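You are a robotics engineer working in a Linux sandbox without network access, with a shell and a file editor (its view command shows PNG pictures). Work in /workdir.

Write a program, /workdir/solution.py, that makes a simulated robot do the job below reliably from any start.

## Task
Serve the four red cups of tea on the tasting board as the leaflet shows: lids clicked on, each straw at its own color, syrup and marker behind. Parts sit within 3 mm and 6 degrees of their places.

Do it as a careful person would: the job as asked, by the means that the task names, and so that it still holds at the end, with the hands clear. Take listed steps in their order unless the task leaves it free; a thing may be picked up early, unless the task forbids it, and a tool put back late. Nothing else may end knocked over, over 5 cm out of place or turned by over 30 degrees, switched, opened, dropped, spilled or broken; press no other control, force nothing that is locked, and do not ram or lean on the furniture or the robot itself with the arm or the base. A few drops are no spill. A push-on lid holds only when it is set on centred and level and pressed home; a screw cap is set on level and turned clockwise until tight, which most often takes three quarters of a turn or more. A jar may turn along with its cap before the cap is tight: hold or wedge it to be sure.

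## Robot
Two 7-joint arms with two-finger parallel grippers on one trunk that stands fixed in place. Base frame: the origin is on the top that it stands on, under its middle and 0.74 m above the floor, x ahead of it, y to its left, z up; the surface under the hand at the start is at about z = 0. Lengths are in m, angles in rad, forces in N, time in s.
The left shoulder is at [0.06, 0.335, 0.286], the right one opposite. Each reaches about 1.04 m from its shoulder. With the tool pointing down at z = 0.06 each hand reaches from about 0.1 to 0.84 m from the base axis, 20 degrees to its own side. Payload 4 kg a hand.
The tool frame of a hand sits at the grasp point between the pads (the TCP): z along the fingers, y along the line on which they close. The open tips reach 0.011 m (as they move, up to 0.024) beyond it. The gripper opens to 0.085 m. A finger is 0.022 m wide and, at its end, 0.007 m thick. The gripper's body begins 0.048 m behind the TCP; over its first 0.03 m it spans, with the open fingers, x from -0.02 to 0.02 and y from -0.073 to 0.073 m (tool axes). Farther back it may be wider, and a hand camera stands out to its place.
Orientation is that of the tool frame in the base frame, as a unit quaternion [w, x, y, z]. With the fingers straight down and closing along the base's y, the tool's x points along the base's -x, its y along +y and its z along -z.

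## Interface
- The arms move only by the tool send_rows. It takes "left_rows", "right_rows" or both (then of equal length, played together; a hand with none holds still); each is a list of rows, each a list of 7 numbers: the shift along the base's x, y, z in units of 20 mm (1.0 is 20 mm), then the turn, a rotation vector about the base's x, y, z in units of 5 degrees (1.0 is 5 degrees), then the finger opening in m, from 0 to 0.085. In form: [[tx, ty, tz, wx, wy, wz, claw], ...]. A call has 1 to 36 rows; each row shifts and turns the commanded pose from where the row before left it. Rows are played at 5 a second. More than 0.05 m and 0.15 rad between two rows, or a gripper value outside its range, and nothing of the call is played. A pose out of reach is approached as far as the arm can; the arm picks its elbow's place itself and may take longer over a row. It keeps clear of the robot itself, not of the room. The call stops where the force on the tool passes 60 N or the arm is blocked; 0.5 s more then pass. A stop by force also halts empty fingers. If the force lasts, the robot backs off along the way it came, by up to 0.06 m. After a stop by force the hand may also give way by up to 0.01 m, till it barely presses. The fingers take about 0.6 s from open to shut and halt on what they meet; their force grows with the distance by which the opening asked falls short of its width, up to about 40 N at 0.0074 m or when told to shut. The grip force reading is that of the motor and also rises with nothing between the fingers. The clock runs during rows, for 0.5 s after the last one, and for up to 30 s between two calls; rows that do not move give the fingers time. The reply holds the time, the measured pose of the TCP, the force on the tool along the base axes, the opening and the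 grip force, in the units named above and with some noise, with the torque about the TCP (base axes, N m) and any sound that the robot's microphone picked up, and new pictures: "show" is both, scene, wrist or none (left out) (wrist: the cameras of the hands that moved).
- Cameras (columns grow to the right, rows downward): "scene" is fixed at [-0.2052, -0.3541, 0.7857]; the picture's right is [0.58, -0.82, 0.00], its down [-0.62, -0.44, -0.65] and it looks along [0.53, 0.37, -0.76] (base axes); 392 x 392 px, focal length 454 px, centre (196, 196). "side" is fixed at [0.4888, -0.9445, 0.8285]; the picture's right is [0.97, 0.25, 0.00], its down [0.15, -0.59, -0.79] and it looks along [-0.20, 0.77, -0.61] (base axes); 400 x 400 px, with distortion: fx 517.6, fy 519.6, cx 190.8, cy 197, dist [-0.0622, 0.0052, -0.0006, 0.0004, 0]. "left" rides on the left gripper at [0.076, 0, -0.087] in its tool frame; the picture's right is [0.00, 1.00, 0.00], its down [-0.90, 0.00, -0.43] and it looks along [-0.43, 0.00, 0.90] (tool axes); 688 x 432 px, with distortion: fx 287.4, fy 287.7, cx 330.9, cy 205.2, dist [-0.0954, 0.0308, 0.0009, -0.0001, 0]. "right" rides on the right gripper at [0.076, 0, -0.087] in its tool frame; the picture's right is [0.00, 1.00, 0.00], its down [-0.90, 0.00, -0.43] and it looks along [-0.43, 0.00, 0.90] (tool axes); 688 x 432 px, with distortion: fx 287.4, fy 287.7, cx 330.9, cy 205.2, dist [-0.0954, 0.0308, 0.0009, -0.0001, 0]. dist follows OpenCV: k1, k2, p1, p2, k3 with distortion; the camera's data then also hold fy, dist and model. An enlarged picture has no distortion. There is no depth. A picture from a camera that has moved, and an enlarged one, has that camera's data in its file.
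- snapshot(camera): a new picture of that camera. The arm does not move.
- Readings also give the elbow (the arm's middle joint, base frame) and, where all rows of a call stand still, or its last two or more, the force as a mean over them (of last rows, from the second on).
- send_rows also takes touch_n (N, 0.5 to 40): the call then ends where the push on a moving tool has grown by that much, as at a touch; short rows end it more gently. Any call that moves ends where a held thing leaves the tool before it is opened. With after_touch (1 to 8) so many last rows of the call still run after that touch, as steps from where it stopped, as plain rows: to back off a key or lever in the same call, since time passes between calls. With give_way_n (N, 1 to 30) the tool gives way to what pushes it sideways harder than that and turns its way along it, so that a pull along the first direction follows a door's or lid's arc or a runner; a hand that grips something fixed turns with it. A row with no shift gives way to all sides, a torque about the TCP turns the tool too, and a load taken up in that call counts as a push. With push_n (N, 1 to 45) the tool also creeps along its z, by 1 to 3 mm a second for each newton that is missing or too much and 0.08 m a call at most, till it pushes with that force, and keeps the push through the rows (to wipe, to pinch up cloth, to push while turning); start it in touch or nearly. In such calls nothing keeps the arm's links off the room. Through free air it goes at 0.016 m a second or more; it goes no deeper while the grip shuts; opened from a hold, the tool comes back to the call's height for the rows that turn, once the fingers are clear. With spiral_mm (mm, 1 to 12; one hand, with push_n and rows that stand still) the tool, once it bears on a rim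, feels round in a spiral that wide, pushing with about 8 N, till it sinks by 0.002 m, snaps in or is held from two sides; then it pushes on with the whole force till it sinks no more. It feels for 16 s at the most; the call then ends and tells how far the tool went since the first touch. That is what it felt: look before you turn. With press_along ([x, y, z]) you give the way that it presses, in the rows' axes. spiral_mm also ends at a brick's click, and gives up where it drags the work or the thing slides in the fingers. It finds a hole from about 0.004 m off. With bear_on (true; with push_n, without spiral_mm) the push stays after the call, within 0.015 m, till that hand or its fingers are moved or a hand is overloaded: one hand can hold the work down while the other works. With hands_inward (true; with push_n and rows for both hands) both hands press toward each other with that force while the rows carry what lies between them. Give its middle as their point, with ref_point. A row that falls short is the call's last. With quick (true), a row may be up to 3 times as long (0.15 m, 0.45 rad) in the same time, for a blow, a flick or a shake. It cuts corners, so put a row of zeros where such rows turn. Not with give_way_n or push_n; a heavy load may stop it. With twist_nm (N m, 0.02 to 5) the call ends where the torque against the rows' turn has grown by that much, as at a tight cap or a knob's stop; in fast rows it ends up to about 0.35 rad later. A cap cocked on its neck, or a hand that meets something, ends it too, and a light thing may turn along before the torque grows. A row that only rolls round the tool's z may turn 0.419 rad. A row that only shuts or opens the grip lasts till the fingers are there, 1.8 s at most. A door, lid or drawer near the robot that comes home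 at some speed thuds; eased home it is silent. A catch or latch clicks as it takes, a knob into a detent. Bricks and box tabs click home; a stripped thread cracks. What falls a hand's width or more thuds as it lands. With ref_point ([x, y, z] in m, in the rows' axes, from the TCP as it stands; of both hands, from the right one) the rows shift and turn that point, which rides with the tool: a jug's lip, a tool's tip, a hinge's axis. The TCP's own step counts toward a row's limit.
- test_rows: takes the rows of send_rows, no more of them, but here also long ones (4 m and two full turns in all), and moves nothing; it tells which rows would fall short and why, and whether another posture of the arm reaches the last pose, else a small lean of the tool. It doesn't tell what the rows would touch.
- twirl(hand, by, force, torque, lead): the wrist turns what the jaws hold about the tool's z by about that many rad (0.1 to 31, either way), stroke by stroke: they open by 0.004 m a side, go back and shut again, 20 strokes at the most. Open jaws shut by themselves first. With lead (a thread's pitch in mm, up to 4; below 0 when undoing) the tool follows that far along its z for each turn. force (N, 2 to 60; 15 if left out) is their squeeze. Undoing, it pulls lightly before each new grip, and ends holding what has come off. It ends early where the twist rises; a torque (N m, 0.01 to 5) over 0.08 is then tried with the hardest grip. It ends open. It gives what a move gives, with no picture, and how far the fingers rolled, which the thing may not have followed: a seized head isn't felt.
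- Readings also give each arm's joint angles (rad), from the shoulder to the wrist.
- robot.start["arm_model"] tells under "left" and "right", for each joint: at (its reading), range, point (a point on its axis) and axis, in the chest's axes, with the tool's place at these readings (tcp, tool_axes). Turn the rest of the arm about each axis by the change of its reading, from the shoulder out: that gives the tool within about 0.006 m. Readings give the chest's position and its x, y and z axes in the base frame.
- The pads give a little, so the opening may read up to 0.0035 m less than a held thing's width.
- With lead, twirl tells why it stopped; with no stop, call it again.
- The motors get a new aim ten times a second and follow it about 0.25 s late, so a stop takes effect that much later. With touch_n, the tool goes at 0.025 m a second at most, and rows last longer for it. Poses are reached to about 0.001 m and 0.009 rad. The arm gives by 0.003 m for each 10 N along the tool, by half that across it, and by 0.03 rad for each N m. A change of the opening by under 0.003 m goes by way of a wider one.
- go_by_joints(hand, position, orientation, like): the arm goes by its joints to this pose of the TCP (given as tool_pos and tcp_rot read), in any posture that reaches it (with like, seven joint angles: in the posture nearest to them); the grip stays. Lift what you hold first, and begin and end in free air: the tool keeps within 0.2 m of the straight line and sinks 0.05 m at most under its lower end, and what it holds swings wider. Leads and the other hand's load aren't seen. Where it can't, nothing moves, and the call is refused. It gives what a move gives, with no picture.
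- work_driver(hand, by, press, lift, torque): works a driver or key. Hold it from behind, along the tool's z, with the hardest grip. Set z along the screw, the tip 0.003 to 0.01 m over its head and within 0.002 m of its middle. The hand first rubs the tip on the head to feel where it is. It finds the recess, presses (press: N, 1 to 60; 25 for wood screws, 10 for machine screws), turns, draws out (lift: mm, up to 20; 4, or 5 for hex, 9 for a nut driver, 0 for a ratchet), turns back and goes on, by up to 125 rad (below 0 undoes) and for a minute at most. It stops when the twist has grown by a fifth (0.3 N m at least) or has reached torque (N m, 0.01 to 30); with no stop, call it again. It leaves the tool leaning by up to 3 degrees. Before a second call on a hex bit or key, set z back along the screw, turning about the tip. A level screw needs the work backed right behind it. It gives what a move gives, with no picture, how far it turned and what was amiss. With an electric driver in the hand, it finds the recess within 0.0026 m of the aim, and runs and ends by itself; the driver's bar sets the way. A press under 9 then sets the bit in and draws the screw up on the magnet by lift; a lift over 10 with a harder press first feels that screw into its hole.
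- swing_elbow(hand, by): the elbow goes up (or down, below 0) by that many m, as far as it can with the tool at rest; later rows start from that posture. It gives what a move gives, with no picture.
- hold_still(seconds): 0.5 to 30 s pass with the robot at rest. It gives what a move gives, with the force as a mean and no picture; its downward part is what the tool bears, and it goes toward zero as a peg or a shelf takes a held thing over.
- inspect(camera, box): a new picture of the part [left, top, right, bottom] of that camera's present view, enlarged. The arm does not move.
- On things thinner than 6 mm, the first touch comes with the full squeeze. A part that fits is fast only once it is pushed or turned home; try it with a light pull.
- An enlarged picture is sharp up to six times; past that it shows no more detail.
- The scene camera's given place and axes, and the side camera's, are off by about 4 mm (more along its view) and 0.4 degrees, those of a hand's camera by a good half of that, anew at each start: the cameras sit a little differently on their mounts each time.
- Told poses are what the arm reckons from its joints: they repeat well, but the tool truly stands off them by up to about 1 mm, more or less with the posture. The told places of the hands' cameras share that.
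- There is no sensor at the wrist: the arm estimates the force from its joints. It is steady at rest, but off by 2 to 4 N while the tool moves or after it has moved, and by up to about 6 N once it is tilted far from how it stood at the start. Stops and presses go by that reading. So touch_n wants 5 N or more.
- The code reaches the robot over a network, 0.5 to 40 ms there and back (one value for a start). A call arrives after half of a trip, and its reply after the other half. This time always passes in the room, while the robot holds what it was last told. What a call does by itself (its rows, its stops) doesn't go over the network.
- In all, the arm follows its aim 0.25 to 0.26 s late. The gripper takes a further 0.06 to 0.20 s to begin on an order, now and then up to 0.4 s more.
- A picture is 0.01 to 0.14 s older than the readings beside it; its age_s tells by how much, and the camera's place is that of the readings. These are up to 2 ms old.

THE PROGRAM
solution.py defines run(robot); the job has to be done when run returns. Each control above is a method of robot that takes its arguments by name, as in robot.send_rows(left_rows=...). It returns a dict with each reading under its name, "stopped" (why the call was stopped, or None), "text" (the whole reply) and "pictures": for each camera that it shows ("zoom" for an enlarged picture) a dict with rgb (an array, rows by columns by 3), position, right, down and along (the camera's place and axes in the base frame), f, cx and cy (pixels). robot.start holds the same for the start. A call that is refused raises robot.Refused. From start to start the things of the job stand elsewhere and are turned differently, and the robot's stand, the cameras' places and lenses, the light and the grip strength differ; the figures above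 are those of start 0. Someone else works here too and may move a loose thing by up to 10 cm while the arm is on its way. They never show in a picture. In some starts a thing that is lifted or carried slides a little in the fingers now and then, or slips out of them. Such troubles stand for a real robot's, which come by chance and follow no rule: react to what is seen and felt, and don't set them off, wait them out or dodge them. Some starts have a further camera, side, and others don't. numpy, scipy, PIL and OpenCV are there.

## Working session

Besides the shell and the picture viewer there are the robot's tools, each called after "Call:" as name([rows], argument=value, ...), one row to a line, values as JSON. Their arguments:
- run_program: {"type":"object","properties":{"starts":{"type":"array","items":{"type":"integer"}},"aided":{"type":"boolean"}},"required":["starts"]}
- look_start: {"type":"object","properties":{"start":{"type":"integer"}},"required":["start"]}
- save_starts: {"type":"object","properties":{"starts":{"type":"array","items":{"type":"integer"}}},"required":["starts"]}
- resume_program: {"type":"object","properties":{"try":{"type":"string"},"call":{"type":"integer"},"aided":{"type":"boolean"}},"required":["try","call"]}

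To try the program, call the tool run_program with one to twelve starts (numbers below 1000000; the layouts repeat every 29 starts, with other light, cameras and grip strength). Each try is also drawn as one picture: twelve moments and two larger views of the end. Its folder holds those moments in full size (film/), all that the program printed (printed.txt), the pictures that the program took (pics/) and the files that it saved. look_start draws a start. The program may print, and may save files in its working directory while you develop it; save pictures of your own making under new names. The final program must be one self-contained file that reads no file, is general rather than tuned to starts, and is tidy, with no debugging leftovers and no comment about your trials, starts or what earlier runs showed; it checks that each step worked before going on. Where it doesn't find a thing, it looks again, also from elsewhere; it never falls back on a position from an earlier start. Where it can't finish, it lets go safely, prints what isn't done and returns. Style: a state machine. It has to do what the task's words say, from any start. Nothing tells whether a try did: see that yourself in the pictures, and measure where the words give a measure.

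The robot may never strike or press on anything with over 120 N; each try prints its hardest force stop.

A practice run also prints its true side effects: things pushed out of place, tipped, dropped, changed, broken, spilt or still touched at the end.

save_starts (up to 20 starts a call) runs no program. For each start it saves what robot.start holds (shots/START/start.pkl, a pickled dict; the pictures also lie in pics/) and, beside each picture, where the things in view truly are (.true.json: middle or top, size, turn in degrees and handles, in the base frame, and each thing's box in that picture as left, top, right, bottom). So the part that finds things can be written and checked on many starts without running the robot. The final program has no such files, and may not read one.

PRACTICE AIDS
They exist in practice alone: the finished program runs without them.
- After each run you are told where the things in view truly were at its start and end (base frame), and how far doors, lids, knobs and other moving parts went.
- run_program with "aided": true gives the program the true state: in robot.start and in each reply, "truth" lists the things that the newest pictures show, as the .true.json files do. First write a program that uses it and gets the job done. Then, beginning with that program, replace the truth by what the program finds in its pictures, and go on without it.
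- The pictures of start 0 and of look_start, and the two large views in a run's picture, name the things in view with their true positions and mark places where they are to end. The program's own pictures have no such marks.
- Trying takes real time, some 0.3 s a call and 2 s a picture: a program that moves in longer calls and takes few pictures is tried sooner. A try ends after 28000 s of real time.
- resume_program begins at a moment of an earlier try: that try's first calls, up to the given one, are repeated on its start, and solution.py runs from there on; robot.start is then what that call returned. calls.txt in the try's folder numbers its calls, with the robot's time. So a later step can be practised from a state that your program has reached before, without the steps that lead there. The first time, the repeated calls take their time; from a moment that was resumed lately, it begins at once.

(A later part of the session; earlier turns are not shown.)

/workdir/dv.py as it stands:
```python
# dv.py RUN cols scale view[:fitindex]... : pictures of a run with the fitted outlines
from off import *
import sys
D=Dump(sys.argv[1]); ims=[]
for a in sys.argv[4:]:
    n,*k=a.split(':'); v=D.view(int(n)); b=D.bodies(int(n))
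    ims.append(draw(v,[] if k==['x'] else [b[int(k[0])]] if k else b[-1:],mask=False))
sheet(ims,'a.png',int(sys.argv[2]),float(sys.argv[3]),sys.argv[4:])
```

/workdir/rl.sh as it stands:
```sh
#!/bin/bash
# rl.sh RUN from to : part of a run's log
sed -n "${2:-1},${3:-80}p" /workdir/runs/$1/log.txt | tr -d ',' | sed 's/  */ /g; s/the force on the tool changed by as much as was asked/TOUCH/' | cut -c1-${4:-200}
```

```bash
cd /workdir && cat src/e_search.py src/d_kinds.py; cat src/z_debug.py; cat off.py
```

```text
# ---------------------------------------------------------------------------------------------
# Searching the table: pictures are redrawn as seen from straight above
# ---------------------------------------------------------------------------------------------

CELL = 0.002
PLAN = np.stack(np.meshgrid(np.arange(-0.14, 0.62, CELL), np.arange(-0.8, 0.62, CELL), [0.0],
                            indexing="ij"), -1)[:, :, 0].astype(np.float32)
CUP_IN_RACK, STICK_IN_HOLDER = 0.025, 0.007


def from_above(view, image, z):
    """A picture, or a map of it, as it would lie on the level plane at this height."""
    return sample(image, view.lens.project(PLAN + z * UP))


def circle_kernel(radius):
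    ticks = np.arange(-math.ceil(radius / CELL) - 1, math.ceil(radius / CELL) + 2) * CELL
    x, y = np.meshgrid(ticks, ticks)
    weights = np.maximum(1 - np.abs(np.hypot(x, y) - radius) / CELL, 0)
    return weights / weights.sum(), np.arctan2(y, x)


def circle_mean(plan, radius):
    return cv2.filter2D(plan, -1, circle_kernel(radius)[0])


def circle_edge(plan, radius):
    """How much of the circle round each cell runs along an edge."""
    dx, dy = cv2.Sobel(plan, -1, 1, 0) / 4, cv2.Sobel(plan, -1, 0, 1) / 4
    power = dx * dx + dy * dy + 12 ** 2
    weights, angle = circle_kernel(radius)
    return (cv2.filter2D((dx * dx - dy * dy) / power, -1, weights * np.cos(2 * angle))
            + cv2.filter2D(2 * dx * dy / power, -1, weights * np.sin(2 * angle)))


def ring_likeness(view, z):
    """A likeness is a map of how well the thing would show, standing there at this height."""
    tint = from_above(view, view.colours.max(2), z)
    return circle_mean(tint, 0.024) - circle_mean(tint, 0.033)


def cup_likeness(view, z):
    white = from_above(view, view.smoothed(0.5).min(2), z + 0.046)
    red = from_above(view, view.tint(-5, 10, 0.6), z + 0.046)
    return ((circle_edge(white, 0.0255) + circle_edge(white, 0.0205)) / 2
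            * (ramp(circle_mean(red, 0.03), 0.0, 0.15) if z == CUP_IN_RACK else 1))


def lid_likeness(view, z):
    grey = view.smoothed(0.5).mean(2)
    top, boss = from_above(view, grey, z + 0.007), from_above(view, grey, z + 0.0105)
    hole = 1 - circle_mean(boss, 0.001) / (circle_mean(boss, 0.013) + 1)
    plain = 1 - ramp(circle_mean(from_above(view, view.hsv[..., 1], z + 0.007), 0.015), 0.15, 0.3)
    return (circle_edge(top, 0.027) + np.clip(ndimage.maximum_filter(hole, 3), 0, 0.4)) * plain


def straw_likeness(view, z):
    """One channel for each colour."""
    column = np.stack([from_above(view, view.colours, z + h) for h in np.linspace(0.029, 0.091, 5)])
    column = 0.5 * (column.mean(0) + column.min(0))
    return column - circle_mean(column, 0.008)


def marker_likeness(view, z):
    orange = view.tint(12, 30, 0.75)
    top, neck = (from_above(view, orange, z + height) for height in (0.099, 0.081))
    return (np.minimum(circle_mean(top, 0.007), circle_mean(neck, 0.007))
            - circle_mean(top, 0.017))


def bottle_likeness(view, z):
    brown = view.tint(12, 36, 0.6)
    cap = from_above(view, (1 - ramp(view.hsv[..., 2], 0.3, 0.5)) * (1 - brown), z + 0.075)
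    shoulder = from_above(view, brown, z + 0.053)
    return (circle_mean(cap, 0.005)
            * ramp(circle_mean(shoulder, 0.012) - circle_mean(shoulder, 0.026), 0.0, 0.5))


def combined(likeness, views, z, height=0.0):
    """The mean of a likeness over the views that show a thing of this height in each cell."""
    total = weights = 0
    for view in views:
        shown = cv2.blur(from_above(view, view.clear, z + 0.7 * height), (17, 17))
        distance2 = np.sum((PLAN + (z + 0.7 * height) * UP - view.lens.origin) ** 2, 2)
        weight = (ramp(shown, 0.7, 1.0) * 0.1 / distance2)[..., None]
        total, weights = total + weight * np.atleast_3d(likeness(view, z)), weights + weight
    return (total / np.maximum(weights, 0.1)).astype(np.float32)


def cell_of(point):
    return tuple(np.round((point - PLAN[0, 0])[:2] / CELL).astype(int))


def peaks(scores, count, least):
    """The best places on a map, at least 2 cm apart."""
    tops = np.argwhere((scores == ndimage.maximum_filter(scores, 21)) & (scores > least))
    return [PLAN[i, j].astype(float) for i, j in sorted(tops, key=lambda t: -scores[tuple(t)])[:count]]


def bottle_paint(views, body):
    """How well one of the views shows brown glass with a pale label where the body is."""
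    def shown(view, tint, heights):
        return view.mean_at(view.tint(*tint), body.wall(heights, view.lens.origin))

    return max(math.sqrt(shown(view, (10, 38, 0.5), [0.018, 0.05, 0.055])
                         * shown(view, (38, 75, 0.2), [0.029, 0.035, 0.041])) for view in views)


def colours_at(views, points):
    """How much of each of the four colours the views show at these points."""
    return dict(zip(HUES, sum(view.mean_at(view.colours, points) for view in views)))


# ---------------------------------------------------------------------------------------------
# Finding a part that has fallen and may lie in any way
# ---------------------------------------------------------------------------------------------

def standing_out(image, sigma):
    return np.maximum(image - cv2.GaussianBlur(image, (0, 0), sigma), 0)


class Mark(NamedTuple):
    """A map of a picture, and where on a part it should be high: up the axis, and out from it."""
    image: np.ndarray
    heights: tuple
    radius: float = 0.0


def square(side):
    return np.ones((2 * round(side / 2) + 1,) * 2)


def lid_marks(view, mm, _):
    """The dark hole in a pale disc; mm is the size of a millimetre in the picture."""
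    grey = cv2.GaussianBlur(view.hsv[..., 2], (0, 0), 1.2 * mm)
    dot = 1 - grey / (cv2.morphologyEx(grey, cv2.MORPH_CLOSE, square(12 * mm)) + 0.01)
    plain = 1 - ramp(cv2.blur(view.hsv[..., 1] * view.hsv[..., 2], square(18 * mm).shape), 0.1, 0.2)
    return [Mark(cv2.dilate(ramp(dot, 0.0, 0.4), square(2.5 * mm)) * plain, (0.0095,))]


def straw_marks(view, mm, colour):
    """A streak of the colour, and the glare on it."""
    streak = ramp(standing_out(view.colours[..., list(HUES).index(colour)], 7 * mm), 0.0, 0.4)
    glare = ramp(view.rgb.max(2), 240, 252) * cv2.dilate(streak, square(5 * mm))
    return [Mark(np.maximum(streak, glare), tuple(np.linspace(0.004, 0.091, 9)))]


def bottle_marks(view, *_):
    brown, light = view.tint(12, 36, 0.6), ramp(view.hsv[..., 2], 0.3, 0.5)
    return [Mark(view.tint(36, 75, 0.14) * light, (0.03, 0.039), 0.013),
            Mark(brown, (0.012, 0.052), 0.012), Mark((1 - light) * (1 - brown), (0.07,))]


def marker_marks(view, mm, _):
    return [Mark(standing_out(view.tint(12, 30, 0.75), 20 * mm), (0.084, 0.094)),
            Mark(view.tint(20, 50, 0.2), (0.01, 0.035, 0.06))]


def axes_facing(directions, toward):
    """Axes with these directions as their last, and their first turned toward a point of view."""
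    beside = unit(np.cross(directions, toward))
    return np.stack([np.cross(beside, directions), beside, directions], -1)


class Sweep:
    """Tries out a great many poses of a shape against some views, and breeds the best."""

    def __init__(self, shape, views, marks):
        self.shape, self.views, self.marks = shape, views, marks
        self.anchor = np.mean(marks[0][0].heights)
        outlines = (Body(shape, np.zeros(3)).outline(np.array([1.0, 0.0, z])) for z in (-0.7, 0.7))
        self.outlines = np.stack([rows[np.linspace(0, len(rows) - 1, 48).astype(int)]
                                  for rows in outlines])
        self.outlines[:, :, 0] -= self.anchor * UP

    def seeds(self, centre, reach, blocks):
        """The points near the centre, outside the blocks, where the views show the first mark."""
        ticks = np.arange(-reach, reach, 0.003)
        plane = np.stack(np.meshgrid(ticks + centre[0], ticks + centre[1], [0.0]), -1)[:, :, 0]
        points, scores = [], []
        for z in np.arange(max(centre[2] - reach, 0.003), min(centre[2] + reach, 0.13), 0.004):
            layer, marked, shown = plane + z * UP, 0, 0
            for view, marks in zip(self.views, self.marks):
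                pixels = view.lens.project(layer)
                clear = sample(view.clear, pixels)
                marked, shown = marked + clear * sample(marks[0].image, pixels), shown + clear
            points.append(layer.reshape(-1, 3))
            scores.append((marked / (shown + 1)).ravel())
        best = np.concatenate(points)[np.argsort(-np.concatenate(scores))[:6000]]
        free = np.min([block.distance(best) for block in blocks], 0) > 0
        return best[np.argsort(~free, kind="stable")[:500]]

    def paint(self, points, directions):
        """For each view, how well the marks show along an axis with its anchor at the points."""
        def shown(lens, mark):
            facing = axes_facing(directions, lens.origin - points)[..., 0]
            spots = ((points + mark.radius * facing)[:, None]
                     + np.subtract(mark.heights, self.anchor)[:, None] * directions[:, None])
            return sample(mark.image, lens.project(spots)).mean(1)

        return [np.prod([shown(view.lens, mark) for mark in marks], 0) ** (1 / len(marks))
                for view, marks in zip(self.views, self.marks)]

    def paint_on(self, body):
        return np.max(self.paint(body.at(self.anchor)[None], body.axes[None, :, 2]))

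    def scores(self, points, directions, blur):
        """How well the shape shows with its anchor at the points and its axis in the directions."""
        total = weights = 0
        for view, paint in zip(self.views, self.paint(points, directions)):
            lens = view.lens
            toward = lens.origin - points
            outline = self.outlines[(np.sum(directions * toward, 1) > 0).astype(int)]
            axes = axes_facing(directions, toward).transpose(0, 2, 1)
            pixels, aside, outside = (
                lens.project(points[:, None] + (outline[:, :, 0] + step) @ axes)
                for step in (0, 0.001 * outline[:, :, 1], 0.001 * outline[:, :, 2]))
            normals = unit((aside - pixels)[..., ::-1] * (1, -1))
            normals *= np.sign(np.sum(normals * (outside - pixels), -1))[..., None]
            edges = view.edges_at(pixels, normals, outline[:, :, 3],
                                  blur * view.pixels_per_metre(points.mean(0)))
            shown = view.shows(points)
            total = total + shown * (0.5 * paint + edges.mean(1))
            weights = weights + shown
        return total / (weights + 1)

    def best(self, seeds, count):
        """The likeliest bodies that have their anchor near one of the seeds."""
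        random = np.random.default_rng(0)
        points = random.choice(seeds, 30000)
        directions = unit(random.normal(size=points.shape))
        for spread, kinds in ((1.0, 100), (0.6, 40), (0.35, 20), (0.2, count)):
            order = np.argsort(-self.scores(points, directions, 0.002 * spread))
            cells = np.round(np.c_[points / 0.02, directions / 0.5])[order]
            chosen = order[np.sort(np.unique(cells, axis=0, return_index=True)[1])[:kinds]]
            parents = points[chosen], directions[chosen]
            points, directions = (np.repeat(values, 8000 // kinds, 0) for values in parents)
            shift, turn = random.normal(size=(2, *points.shape)) * spread
            along = np.sum(shift * directions, 1, keepdims=True) * directions
            points = points + 0.002 * shift + 0.05 * self.shape.height * along
            directions = unit(directions + 0.003 / max(self.shape.height / 2, self.shape.radius) * turn)
        return [Body(self.shape, point - self.anchor * direction, axes_facing(direction, (1, 0.1, 0.01)))
                for point, direction in zip(*parents)]

# ---------------------------------------------------------------------------------------------
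# The things of the job
# ---------------------------------------------------------------------------------------------

BOARD_TOP = 0.032
RING_SPOTS = [(0.0, 0.075 * (1.5 - index)) for index in range(4)]
BIG_HOLE_SPOT, SMALL_HOLE_SPOT = (0.068, 0.075), (0.068, -0.075)

RING = Shape((Circle(0.027, 0.0, inside=BLUER), Circle(0.0212, 0.0, inside=(1, -1, -1))))
BIG_HOLE = Shape((Circle(0.015, 0.0, inside=DARKER),))
SMALL_HOLE = Shape((Circle(0.0045, 0.0, inside=DARKER),))
BOARD = Shape(tuple(shape.circles[0]._replace(centre=spot) for shape, spot in (
    *((RING, spot) for spot in RING_SPOTS), (BIG_HOLE, BIG_HOLE_SPOT), (SMALL_HOLE, SMALL_HOLE_SPOT))))

CUP = Shape((Circle(0.0245, 0.0455, ON_TOP, BRIGHTER), Circle(0.0215, 0.0462, ON_TOP, DARKER)),
            solid=((0.0, 0.015), (0.043, 0.0222), (0.044, 0.0245), (0.047, 0.0245)))
PINCHED_CUP = Shape((*(rim._replace(oval=0.02) for rim in CUP.circles),
                     Circle(0.0155, 0.0005, BOTTOM_END)),
                    (Wall(0.0155, 0.001, 0.025, flare=0.15),), CUP.solid)
LID = Shape((Circle(0.0266, 0.0, BOTTOM_RIM), Circle(0.0266, 0.009, TOP_RIM), Circle(0.023, 0.009),
             Circle(0.0053, 0.013, ON_TOP, DARKER), Circle(0.0255, 0.0075, ("none", "far")),
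             Circle(0.0033, 0.0075, UNDERNEATH, DARKER)),
            solid=((0.0, 0.0266), (0.008, 0.0266), (0.0085, 0.0067), (0.013, 0.0067)),
            hollow_up_to=0.006)
STRAW = Shape((Circle(0.00295, 0.0005, BOTTOM_END), Circle(0.003, 0.0948, TOP_END)),
              (Wall(0.00295, 0.001, 0.095),), ((0.0, 0.003), (0.095, 0.003)))
BOTTLE = Shape((Circle(0.014, 0.002, BOTTOM_END), Circle(0.014, 0.0224, BAND),
                Circle(0.014, 0.0463, BAND), Circle(0.009, 0.0611, BAND),
                Circle(0.0089, 0.0753, TOP_END, DARKER)),
               (Wall(0.014, 0.002, 0.053), Wall(0.0089, 0.063, 0.075)),
               ((0.0, 0.014), (0.053, 0.014), (0.0615, 0.009), (0.076, 0.009)))
MARKER = Shape((Circle(0.004, 0.002, BOTTOM_END), Circle(0.0109, 0.079, BOTTOM_END),
                Circle(0.0107, 0.0981, TOP_END)),
               (Wall(0.004, 0.003, 0.075), Wall(0.0109, 0.079, 0.098)),
               ((0.0, 0.004), (0.075, 0.004), (0.079, 0.011), (0.1, 0.011)))



# ---- debug ----
import pickle, time, traceback
_log = open('log.txt', 'w'); _G = {'truth': {}, 'n': 0, 'clock': 0, 'job': None, 'views': [], 'state': ''}
def L(*a): _print(f"{_G['clock']:6.1f}", *a, file=_log, flush=True)
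def _mm(v): return np.round(np.asarray(v, float) * 1000, 1).tolist()
_print = print
def print(*a): _print(*a); L('!!', *a)
class _Robot:
    def __init__(s, r): s.r = r; s.start = r.start; s.Refused = r.Refused; s.note(r.start)
    def note(s, rep):
        _G['clock'] = rep.get('clock', _G['clock'])
        if rep.get('truth'): _G['truth'] = rep['truth']
    def __getattr__(s, name):
        def call(**k):
            _G['n'] += 1
            if _G['n'] > 1600: raise RuntimeError('call cap')
            try: rep = getattr(s.r, name)(**k)
            except s.Refused as e: L(f"   #{_G['n']} REFUSED", name, str(e)[:200]); raise
            s.note(rep)
            if name == 'test_rows':
                if 'fall short' in rep['text'] and _G.get('lt') != _G['clock']: _G['lt'] = _G['clock']; L('   test:', rep['text'][:200].replace('\n', ' | '))
                return rep
            extra = [l for l in rep['text'].split('\n') if not l.startswith(('clock', 'left', 'right', 'chest'))]
            if name == 'send_rows':
                sd = 'left' if 'left_rows' in k else 'right'; rows = k[sd + '_rows']
                L(f"   #{_G['n']} {sd[0]} {len(rows)}r", _mm(rep[sd + '_tool_pos']), 'F', rep[sd + '_contact_force'], 'w', rep[sd + '_width'], rep[sd + '_grip_force'], 'el', round(rep[sd + '_elbow'][2], 2), np.round(rep[sd + '_joint angles'], 2).tolist() if len(rows) > 9 else '', {x: k[x] for x in k if 'rows' not in x} or '', ' | '.join(extra).replace('the force on the tool changed by as much as was asked', 'TOUCH').replace("; the commanded pose now lies on the row's line as far along as the tool got", '')[:200])
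            elif name in ('swing_elbow', 'go_by_joints'):
                sd = k['hand']; L(f"   #{_G['n']} {name}", k.get('by', ''), _mm(rep[sd + '_tool_pos']), 'el', rep[sd + '_elbow'], np.round(rep[sd + '_joint angles'], 2).tolist(), ' | '.join(extra)[:200])
            return rep
        return call
def _near(body):
    name = {CUP: 'sample cup', PINCHED_CUP: 'sample cup', LID: 'cup lid', STRAW: 'straw', BOTTLE: 'bottle', MARKER: 'marker', BOARD: 'board'}.get(body.shape)
    c = body.at(body.shape.height / 2)
    ts = [t for t in _G['truth'] or [] if name and name in t['name']]
    if not ts: return ''
    t = min(ts, key=lambda t: np.linalg.norm(t['centre'] - c))
    return f"true {_mm(t['centre'])} tilt {t['tilt']} err {_mm(c - t['centre'])}"
_names = {CUP: 'cup', PINCHED_CUP: 'pcup', LID: 'lid', STRAW: 'straw', BOTTLE: 'bottle', MARKER: 'marker', BOARD: 'board', RING: 'ring', BIG_HOLE: 'big', SMALL_HOLE: 'small'}
_fit = fit
def fit(body, views, freedom, pivot=None, blockers=()):
    r = _fit(body, views, freedom, pivot, blockers)
    if _G['state'] not in ('survey',) and not _G.get('quiet'):
        L('   fit', _names[body.shape], [v.n for v in views], round(float(r.support), 2), _mm(r.body.foot), 'd', _mm(r.body.foot - body.foot), 'lean', np.round(np.degrees(r.body.axes[:2, 2]), 1).tolist(), _near(r.body))
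        _G['fits'].append((_G['state'], _names[body.shape], [v.n for v in views], r.body.foot, r.body.axes, r.support, body.foot, body.axes))
    return r
_G['fits'] = []
_sightings, _standing = Scene.sightings, Scene.standing
def _st(self, *a):
    _G['quiet'] = True; r = _standing(self, *a); _G['quiet'] = False
    return r
def _si(self, part, views, centre, reach, hints):
    _G['quiet'] = True; r = list(_sightings(self, part, views, centre, reach, hints)); _G['quiet'] = False
    _G.setdefault('finds', []).append(dict(kind=part.kind.name, label=part.label, views=[v.n for v in views], centre=centre, reach=reach, hints=[(h.foot, h.axes) for h in hints], truth=_G['truth'],
        board=(self.board.foot, self.board.axes), stands=[vars(b) for b in self.stands], parts=[(p.kind.name, p.label, p.body.foot, p.body.axes) for p in self.parts]))
    for s in r[:3 if reach > 0.1 else 1]:
        L('   sight', reach, part.kind.name, [v.n for v in views], round(float(s.support), 2), _mm(s.body.middle), 'lean', round(math.degrees(s.body.lean)), _near(s.body))
    if r: _G['fits'].append((_G['state'], _names[r[0].body.shape], [v.n for v in views], r[0].body.foot, r[0].body.axes, r[0].support, 0, 0))
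    return iter(r)
Scene.sightings, Scene.standing = _si, _st
_cc = Scene.check_colour
def _cl(self, straw, view):
    L('   colour', straw.label, {k: round(float(v), 2) for k, v in colours_at([view], np.linspace(straw.body.at(0.03), straw.body.at(0.09), 12)).items()})
    return _cc(self, straw, view)
Scene.check_colour = _cl
_vinit = View.__init__
def _vi(self, picture, arm):
    _vinit(self, picture, arm); self.n = len(_G['views'])
    p = {k: v for k, v in picture.items() if k != 'rgb'}
    _G['views'].append(dict(pic=p, png=cv2.imencode('.png', picture['rgb'])[1], side=arm.side, pos=arm.pos, axes=arm.axes, width=arm.width, truth=_G['truth'], state=_G['state'], call=_G['n']))
View.__init__ = _vi
def _wrap(name):
    f = getattr(Job, name)
    def g(self):
        _G['state'] = name; p = self.plan; _G[name] = _G.get(name, 0) + 1
        L(name.upper(), *([p.seat.name, p.arm.side, 'cost', round(p.cost, 1), 'yaw', round(p.yaw, 2), 'slant', round(slant(p.hold), 2), 'h', round(gripped_height(p.hold), 3), _mm(p.part.body.foot), 'lean', round(p.part.body.lean, 2)] if name == 'approach' else []))
        r = f(self)
        if name == 'survey':
            for a in self.arms: L('   fix', a.side, _mm(a.camera_fix), a.colour_gains.round(2))
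            for q in self.scene.parts: L('   part', q.kind.name, q.label, _mm(q.body.foot))
        return r
    setattr(Job, name, g)
_np = Planner.next_plan
def _npl(self, seats, parts, active):
    r = _np(self, seats, parts, active)
    for p in parts:
        if p.astray and (not r or not r.part.astray):
            L('   NOPLAN', p.kind.name, _mm(p.body.middle), 'lean', round(math.degrees(p.body.lean)))
            sc = self.scene; _G.setdefault('noplan', []).append(dict(part=sc.parts.index(p), seated=[sc.parts.index(s.part) if s.part else None for s in sc.seats], board=(sc.board.foot, sc.board.axes), parts=[(q.kind.name, q.label, q.body.foot, q.body.axes) for q in sc.parts], view=len(_G['views']) - 1))
    return r
Planner.next_plan = _npl
for _s in State:
    if _s is not State.DONE: _wrap(_s.name.lower())
def run(robot):
    robot = _Robot(robot); job = _G['job'] = Job(robot); t = time.process_time()
    try: job.run()
    except Exception: L(traceback.format_exc()); _print(traceback.format_exc()[-600:])
    _print(_verdict(robot, job))
    _print('calls', _G['n'], 'views', len(_G['views']), 'clock', _G['clock'], 'cpu', round(time.process_time() - t), 'setbacks', job.setbacks)
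    pickle.dump(dict(views=_G['views'], fits=_G['fits'], finds=_G.get('finds', []), noplan=_G.get('noplan', []), fix={a.side: a.camera_fix for a in job.arms}, gains={a.side: a.colour_gains for a in job.arms}), open('dump.pkl', 'wb'))

def _verdict(robot, job):
    return 'searches %d' % _G.get('search', 0)
import pickle, numpy as np, cv2, types
import sol
from sol import *
from sheet import sheet
def fake(fix=None,gains=None):
    return types.SimpleNamespace(camera_fix=np.zeros(6) if fix is None else fix, colour_gains=np.ones(3) if gains is None else gains)
def mkview(pic,arm,pos,axes,width):
    arm.pos,arm.axes,arm.width=np.array(pos),axes,width
    return View(pic,arm)
def old(run,name,arm,side='left'):
    d=pickle.load(open(f'runs/{run}/{name}.pkl','rb')); r=d[2]; w,x,y,z=r[side+'_tcp_rot']
    return mkview(d[0],arm,r[side+'_tool_pos'],Rotation.from_quat([x,y,z,w]).as_matrix(),r[side+'_width']),d[1]
def draw(view,bodies,blockers=(),up=1,crop=None,mask=True):
    im=view.rgb.copy()
    if mask: im[...,1]=np.where(view.clear>0,im[...,1],im[...,1]*0.7+50)
    im=cv2.resize(im.astype(np.uint8),None,fx=up,fy=up,interpolation=cv2.INTER_CUBIC)
    allp=[]
    for b in bodies:
        e=Edges(b,view,blockers)
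        for p in e.pixels: cv2.circle(im,tuple(np.round(((p+0.5)*up-0.5)*16).astype(int).tolist()),14,(255,0,255),-1,cv2.LINE_AA,4)
        allp.append(view.lens.project(b.at(b.shape.height/2)))
    if crop:
        c=(np.mean(allp,0)*up).astype(int); im=cv2.getRectSubPix(im,(crop,crop),(float(c[0]),float(c[1])))
    return im
def mm(v): return np.round(np.asarray(v)*1000,2)
SH={'cup':CUP,'pcup':PINCHED_CUP,'lid':LID,'straw':STRAW,'bottle':BOTTLE,'marker':MARKER,'board':BOARD,'ring':RING,'big':BIG_HOLE,'small':SMALL_HOLE}
class Dump:
    def __init__(s,run):
        s.d=pickle.load(open(f'runs/{run}/dump.pkl','rb')); s.arms={k:fake(s.d['fix'][k],s.d['gains'][k]) for k in s.d['fix']}
        s.fits=s.d['fits']
    def view(s,n):
        x=s.d['views'][n]; p=dict(x['pic'],rgb=cv2.imdecode(x['png'],1))
        v=mkview(p,s.arms[x['side']],x['pos'],x['axes'],x['width']); v.truth=x['truth']; v.state=x['state']; v.n=n; v.side=x['side']; return v
    def bodies(s,n): return [Body(SH[f[1]],f[3],f[4]) for f in s.fits if n in f[2]]
```

```bash
cd /workdir && cat runs/037_start62/printed.txt | head -20; ./rl.sh 037_start62 1 70 170
```

```text
a lid is nowhere to be seen
insert: the marker stopped 0.0208 m short
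aim: the marker can't be made out in the fingers
insert: the marker stopped 0.0203 m short
not done: the lid at yellow
not done: the yellow straw
searches 2
calls 611 views 150 clock 988.2 cpu 159 setbacks 3
 0.0 SURVEY
 4.0 #2 l 17r [342.0 604.5 359.7] F [-0.4 -0.6 -0.3] w 0.0852 0.1 el 0.7 [-0.72 0.19 0.07 1.47 -0.02 1.48 2.37] 
 5.9 #4 r 7r [327.0 -149.7 344.1] F [2.0 -0.3 -0.2] w 0.0852 0.0 el 0.68 
 7.3 #7 r 3r [336.5 -134.8 334.8] F [-0.8 -0.5 0.5] w 0.0852 0.2 el 0.67 
 9.2 #10 r 6r [315.9 -46.5 204.2] F [1.0 0.3 -0.5] w 0.0852 0.0 el 0.63 
 13.2 #13 r 17r [210.1 -30.9 222.8] F [1.5 0.3 0.0] w 0.0852 0.0 el 0.7 [0.55 0.22 -0.66 1.96 0.16 1.02 0.29] 
 15.9 #16 r 11r [215.9 -24.8 222.8] F [0.0 0.1 -0.4] w 0.0852 0.0 el 0.7 [0.67 0.22 -0.51 1.93 0.12 1.02 -0.49] 
 21.7 #19 r 23r [340.1 -603.2 360.2] F [0.9 0.8 -0.4] w 0.0852 0.1 el 0.7 [-0.68 0.19 0.12 1.48 -0.02 1.48 2.38] 
 25.3 #21 l 15r [336.7 144.2 335.1] F [-1.2 0.9 0.0] w 0.0852 0.0 el 0.69 [0.06 0.3 -0.56 1.51 -0.01 1.62 2.52] 
 27.1 #24 l 6r [316.7 54.8 204.2] F [-1.1 0.9 0.4] w 0.0852 0.0 el 0.66 
 31.1 #27 l 17r [209.8 41.5 223.9] F [-0.3 0.6 0.3] w 0.0852 0.0 el 0.7 [0.73 0.16 -0.41 1.99 0.08 1.0 0.39] 
 33.9 #30 l 11r [202.6 15.2 222.7] F [-0.4 0.2 -0.4] w 0.0852 0.0 el 0.7 [0.91 0.2 -0.27 1.93 0.06 1.01 -0.76] 
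 33.9 fix right [-0.0 -0.5 -0.8 -2.1 -0.1 0.3] [0.96 0.99 1.06]
 33.9 fix left [-1.5 -0.4 3.5 -1.3 -1.8 -0.7] [0.97 0.98 1.05]
 33.9 part cup 2 [383.9 67.2 24.9]
 33.9 part cup 3 [383.8 -7.8 25.9]
 33.9 part cup 1 [383.4 141.6 26.0]
 33.9 part cup 0 [383.9 217.3 24.4]
 33.9 part lid None [182.6 247.3 0.4]
 33.9 part lid None [106.9 96.6 -0.7]
 33.9 part lid None [142.0 -234.6 1.0]
 33.9 part lid None [278.9 -246.3 0.8]
 33.9 part straw blue [393.6 -215.5 5.8]
 33.9 part straw pink [392.6 -143.6 5.1]
 33.9 part straw green [392.9 -179.2 5.2]
 33.9 part straw yellow [392.3 -107.4 5.3]
 33.9 part syrup bottle None [357.2 -185.1 0.2]
 33.9 part marker None [393.1 -251.8 5.8]
 33.9 CHOOSE
 33.9 APPROACH the cup at blue left cost 0.2 yaw 1.05 slant 0.0 h 0.034 [383.9 67.2 24.9] lean 0.0
 46.6 #33 l 15r [383.7 67.0 118.8] F [-1.8 -0.9 0.3] w 0.0624 0.1 el 0.65 [0.35 0.55 -0.47 1.86 0.33 0.81 1.1] 
 46.6 fit cup [9] 0.88 [384.3 66.5 26.4] d [0.4 -0.7 1.5] lean [0.0 0.0] 
 46.6 GRASP
 47.6 #35 l 2r [384.0 66.0 118.6] F [-1.9 -1.2 -0.6] w 0.0624 0.1 el 0.65 
 49.9 #36 l 9r [384.2 66.4 80.8] F [-0.7 -1.5 0.5] w 0.0624 0.2 el 0.63 {'touch_n': 6} 
 49.9 fit cup [10] 0.86 [384.2 66.4 26.3] d [-0.1 -0.1 -0.1] lean [0.0 0.0] 
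 49.9 fit cup [10 9] 0.86 [384.3 66.5 26.4] d [0.0 0.0 0.0] lean [0.0 0.0] 
 51.0 #38 l 1r [384.5 66.4 81.6] F [-0.4 -1.6 0.4] w 0.0468 9.9 el 0.63 
 52.7 #39 l 6r [384.4 66.3 116.3] F [-1.4 -0.9 -1.0] w 0.0468 9.8 el 0.65 
 52.7 CARRY
 57.3 #41 l 20r [263.9 -33.2 111.7] F [0.8 -0.7 0.8] w 0.0468 10.0 el 0.63 [0.56 0.63 -0.73 1.88 0.56 0.84 1.56] 
 57.3 AIM
 57.3 fit pcup [11] 0.86 [263.9 -33.1 55.8] d [0.2 0.2 -0.7] lean [0.6 -0.2] 
 57.3 fit pcup [11] 0.86 [263.9 -33.2 55.6] d [0.2 0.1 -0.9] lean [0.8 -0.1] 
 57.3 fit ring [12] 0.97 [209.3 -33.7 32.0] d [0.7 -0.0 0.0] lean [0.0 0.0] 
 57.3 INSERT
 59.0 #44 l 5r [208.7 -34.3 112.3] F [-0.4 -1.2 -0.9] w 0.0468 9.4 el 0.64 
 60.5 #45 l 5r [208.6 -34.0 93.6] F [0.3 -0.8 0.2] w 0.0468 9.6 el 0.63 {'touch_n': 6} 
 62.9 #46 l 9r [209.2 -34.4 74.2] F [-0.3 -0.7 -0.8] w 0.0468 9.0 el 0.62 {'touch_n': 6} stopped in row 9 (left hand): TOUCH; the commanded pose now lies on the row's lin
 62.9 RELEASE
 63.8 #47 l 1r [209.2 -34.4 74.1] F [-0.1 -0.7 -0.3] w 0.0619 0.1 el 0.62 
 65.1 #48 l 4r [208.8 -34.6 110.1] F [-0.3 -0.9 -0.3] w 0.0619 0.1 el 0.64 
 65.1 fit cup [13] 0.9 [209.6 -34.4 20.2] d [0.3 -0.7 0.6] lean [-0.6 -0.1] 
 65.1 CHOOSE
 65.1 APPROACH the cup at pink left cost 0.2 yaw 0.0 slant 0.0 h 0.034 [383.8 -7.8 25.9] lean 0.0
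 70.3 #51 l 9r [384.4 -7.0 119.5] F [-1.4 -0.7 -0.1] w 0.0619 0.1 el 0.61 
 70.3 fit cup [14] 0.86 [383.8 -7.8 26.6] d [0.0 0.1 0.7] lean [0.0 0.0] 
 70.3 GRASP
 71.4 #53 l 2r [383.2 -8.2 119.4] F [-0.4 0.0 0.8] w 0.0619 0.1 el 0.61 
 73.7 #54 l 9r [383.7 -8.0 81.0] F [-1.7 -0.8 -0.1] w 0.0619 0.0 el 0.59 {'touch_n': 6} 
 73.7 fit cup [15] 0.85 [383.8 -7.7 25.9] d [0.0 0.0 -0.7] lean [0.0 0.0] 
 73.7 fit cup [15 14] 0.85 [384.0 -7.8 25.9] d [0.2 -0.0 -0.1] lean [0.0 0.0] 
 74.7 #56 l 2r [383.7 -7.9 79.7] F [-1.5 -0.5 0.4] w 0.0619 0.1 el 0.59 
 75.6 #57 l 1r [383.7 -7.9 80.2] F [-1.1 -0.4 0.6] w 0.0473 10.8 el 0.59 
 77.3 #58 l 6r [383.6 -8.1 114.7] F [0.1 -0.9 -0.5] w 0.0473 10.4 el 0.6 
 77.3 CARRY
 81.8 #60 l 19r [233.6 -61.3 147.1] F [-0.2 -0.2 -0.1] w 0.0473 10.9 el 0.65 [0.8 0.53 -0.51 1.8 0.32 0.9 0.64] 
 81.8 AIM
 81.8 fit pcup [16] 0.8 [233.7 -60.8 92.2] d [-0.1 0.4 -0.5] lean [0.2 0.5] 
 81.8 fit pcup [16] 0.82 [233.6 -60.8 92.0] d [-0.1 0.4 -0.8] lean [0.3 0.7] 
```

```bash
cd /workdir && grep -nE "APPROACH the lid|SEARCH|sight|!!|fit lid|APPROACH the marker|fit marker|fit small" runs/037_start62/log.txt | tr -d ',' | sed -E 's/  */ /g' | cut -c1-150
```

```text
140: 159.3 APPROACH the lid at green right cost 0.1 yaw 0.79 slant 0.0 h 0.002 [182.6 247.3 0.4] lean 0.0
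142: 168.1 fit lid [29] 0.36 [182.4 248.0 -0.6] d [-0.2 0.7 -1.0] lean [0.0 0.0] 
146: 171.4 fit lid [30] 0.34 [182.3 247.9 -0.9] d [-0.0 -0.1 -0.4] lean [0.0 0.0] 
147: 171.4 SEARCH
154: 185.7 sight 0.2 lid [31 32 33 34] 0.72 [181.7 248.6 10.0] lean 178 
159: 210.8 sight 0.05 lid [35 36 37 38] 0.34 [182.5 249.2 4.4] lean 1 
168: 241.7 sight 0.2 lid [39 40 41 42] 0.73 [181.9 248.0 1.5] lean 178 
169: 241.7 sight 0.2 lid [39 40 41 42] 0.59 [146.7 100.9 42.6] lean 1 
174: 267.0 sight 0.05 lid [43 44 45 46] 0.73 [182.3 248.3 5.3] lean 1 
178: 283.6 APPROACH the lid at green right cost 2.5 yaw 0.79 slant 0.0 h 0.002 [182.3 248.3 -1.2] lean 0.0
181: 295.5 fit lid [47] 0.4 [182.6 247.9 -0.9] d [0.4 -0.4 0.2] lean [0.0 0.0] 
185: 298.6 fit lid [48] 0.42 [182.6 248.1 -0.8] d [-0.1 0.2 0.2] lean [0.0 0.0] 
186: 298.6 fit lid [48 47] 0.41 [182.5 248.0 -0.7] d [-0.0 -0.1 0.1] lean [0.0 0.0] 
197: 315.0 fit lid [49] 0.59 [186.5 71.1 91.0] d [-0.2 1.4 -0.3] lean [0.2 -0.1] 
198: 315.0 fit lid [49] 0.45 [186.9 71.7 90.8] d [0.2 2.0 -0.6] lean [-2.2 -4.1] 
217: 331.9 fit lid [51] 0.66 [214.7 118.7 60.6] d [0.4 1.9 -1.2] lean [0.2 0.3] 
219: 331.9 APPROACH the lid at yellow right cost 0.5 yaw 0.26 slant 0.15 h 0.004 [106.9 96.6 -0.7] lean 0.0
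221: 339.3 fit lid [52] 0.38 [106.7 95.4 -0.3] d [-0.1 -1.1 0.5] lean [0.0 0.0] 
226: 343.3 fit lid [53] 0.36 [107.2 95.8 -0.7] d [0.4 0.4 -0.5] lean [0.0 0.0] 
227: 343.3 fit lid [53 52] 0.34 [106.8 95.5 -0.3] d [-0.3 -0.2 0.4] lean [0.0 0.0] 
228: 343.3 SEARCH
235: 357.2 sight 0.2 lid [54 55 56 57] 0.71 [107.2 96.5 11.0] lean 179 
240: 382.7 sight 0.05 lid [58 59 60 61] 0.33 [107.0 97.0 7.8] lean 167 
246: 404.3 sight 0.2 lid [62 63 64 65] 0.72 [108.5 96.9 13.4] lean 161 
247: 404.3 sight 0.2 lid [62 63 64 65] 0.29 [116.2 97.7 39.5] lean 0 
252: 428.0 sight 0.05 lid [66 67 68 69] 0.3 [107.5 96.5 8.4] lean 169 
257: 452.3 sight 0.05 lid [70 71 72 73] 0.34 [107.4 96.5 8.1] lean 163 
264: 479.8 sight 0.2 lid [74 75 76 77] 0.66 [106.7 96.7 10.1] lean 172 
265: 479.8 sight 0.2 lid [74 75 76 77] 0.31 [121.2 103.4 41.8] lean 179 
270: 505.7 sight 0.05 lid [78 79 80 81] 0.3 [107.5 96.5 8.5] lean 169 
275: 529.0 sight 0.05 lid [82 83 84 85] 0.29 [107.4 97.0 9.4] lean 163 
281: 551.5 sight 0.2 lid [86 87 88 89] 0.66 [108.1 95.2 8.6] lean 163 
286: 576.1 sight 0.05 lid [90 91 92 93] 0.33 [107.7 96.3 4.4] lean 3 
294: 607.5 sight 0.2 lid [94 95 96 97] 0.71 [106.8 95.4 1.8] lean 177 
295: 607.5 sight 0.2 lid [94 95 96 97] 0.37 [122.4 89.2 39.1] lean 2 
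303: 644.1 sight 0.05 lid [98 99 100 101] 0.28 [107.7 96.8 8.6] lean 163 
308: 667.6 sight 0.05 lid [102 103 104 105] 0.36 [108.1 96.9 9.5] lean 168 
309: 667.6 !! a lid is nowhere to be seen
313: 683.7 APPROACH the lid at blue left cost 0.6 yaw 0.0 slant 0.0 h 0.002 [278.9 -246.3 0.8] lean 0.0
316: 695.1 fit lid [106] 0.9 [280.1 -247.8 0.4] d [1.2 -1.6 -0.4] lean [0.0 0.0] 
320: 698.4 fit lid [107] 0.74 [280.3 -247.9 -0.2] d [0.2 -0.1 -0.5] lean [0.0 0.0] 
321: 698.4 fit lid [107 106] 0.82 [280.2 -247.9 0.0] d [-0.1 0.0 0.2] lean [0.0 0.0] 
327: 706.4 fit lid [108] 0.74 [236.6 13.9 92.8] d [-0.2 -0.0 0.6] lean [0.5 -0.1] 
328: 706.4 fit lid [108] 0.73 [236.4 13.7 93.2] d [-0.3 -0.2 1.0] lean [0.7 0.2] 
351: 727.1 fit lid [110] 0.89 [210.3 -34.7 61.7] d [-0.0 -0.6 -0.7] lean [0.4 0.4] 
353: 727.1 APPROACH the lid at pink left cost 1.2 yaw 0.79 slant 0.42 h 0.007 [142.0 -234.6 1.0] lean 0.0
355: 730.8 fit lid [111] 0.94 [141.9 -236.4 0.4] d [-0.1 -1.8 -0.5] lean [0.0 0.0] 
360: 735.0 fit lid [112] 0.9 [141.9 -236.3 -0.0] d [0.1 0.1 -0.5] lean [0.0 0.0] 
361: 735.0 fit lid [112 111] 0.92 [141.9 -236.3 0.1] d [-0.0 -0.0 0.2] lean [0.0 0.0] 
367: 741.6 fit lid [113] 0.78 [234.1 -60.0 97.1] d [-0.3 0.2 0.4] lean [0.0 -0.1] 
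368: 741.6 fit lid [113] 0.79 [234.0 -60.2 97.4] d [-0.4 0.1 0.7] lean [0.4 0.5] 
385: 757.0 fit lid [115] 0.9 [207.5 -108.6 61.6] d [0.4 -1.2 -1.6] lean [0.3 0.3] 
404: 776.5 fit lid [119] 0.96 [207.6 -108.2 62.1] d [0.1 0.4 0.5] lean [0.3 0.3] 
436: 812.0 fit lid [124] 0.96 [214.4 117.2 62.0] d [-0.2 -1.7 1.5] lean [0.2 0.3] 
469: 850.6 fit lid [129] 0.84 [209.6 -33.7 61.6] d [-0.6 1.0 -0.1] lean [0.4 0.4] 
512: 898.6 APPROACH the marker right cost 0.2 yaw 3.14 slant 0.0 h 0.084 [393.1 -251.8 5.8] lean 0.0
514: 906.4 fit marker [136] 0.75 [394.2 -250.8 5.5] d [1.1 1.0 -0.4] lean [0.0 0.0] 
519: 910.9 fit marker [137] 0.78 [394.3 -251.2 5.7] d [0.1 -0.4 0.2] lean [0.0 0.0] 
520: 910.9 fit marker [137 136] 0.74 [394.4 -251.0 5.9] d [0.1 0.2 0.2] lean [0.0 0.0] 
528: 925.6 fit marker [138] 0.37 [329.5 -73.0 56.7] d [-0.1 0.1 -0.1] lean [-0.1 -0.1] 
529: 925.6 fit marker [138] 0.41 [332.0 -73.0 57.2] d [2.4 0.1 0.5] lean [-2.0 -0.1] 
530: 925.6 fit small [139] 0.95 [274.8 -72.6 31.9] d [-0.3 1.1 -0.1] lean [0.0 0.0] 
540: 935.0 !! insert: the marker stopped 0.0208 m short
546: 938.2 fit marker [140] 0.26 [329.8 -73.8 55.9] d [-0.1 0.4 -0.2] lean [-0.1 -0.1] 
547: 938.2 fit marker [140] 0.26 [330.0 -73.8 55.8] d [0.1 0.4 -0.3] lean [-0.2 -0.1] 
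548: 938.2 !! aim: the marker can't be made out in the fingers
554: 940.9 fit marker [141] 0.32 [329.9 -73.8 56.3] d [-0.5 0.3 -0.2] lean [0.0 -0.0] 
555: 940.9 fit marker [141] 0.33 [332.1 -74.2 56.8] d [1.8 -0.0 0.3] lean [-1.7 0.1] 
556: 940.9 fit small [142] 0.96 [274.7 -72.7 31.9] d [-0.4 1.1 -0.1] lean [0.0 0.0] 
566: 950.3 !! insert: the marker stopped 0.0203 m short
572: 953.5 fit marker [143] 0.48 [330.9 -73.3 57.5] d [0.2 0.1 0.2] lean [0.0 -0.1] 
573: 953.5 fit marker [143] 0.49 [330.2 -73.4 57.4] d [-0.5 0.1 0.1] lean [0.5 -0.1] 
574: 953.5 fit small [144] 0.96 [274.7 -72.7 31.9] d [-0.3 1.1 -0.1] lean [0.0 0.0] 
586: 965.5 fit marker [145] 0.85 [274.2 -72.6 8.7] d [-0.6 0.0 -1.2] lean [0.4 0.1] 
594: 977.0 fit marker [146 147 148 149] 0.58 [273.2 -73.7 9.1] d [-1.0 -1.1 0.4] lean [0.3 1.1] 
599: 977.0 !! not done: the lid at yellow
600: 977.0 !! not done: the yellow straw
```

```bash
cd /workdir && python3 dv.py 037_start62 3 1.0 29 30 52 53 107 138
```

```text
(no output)
```

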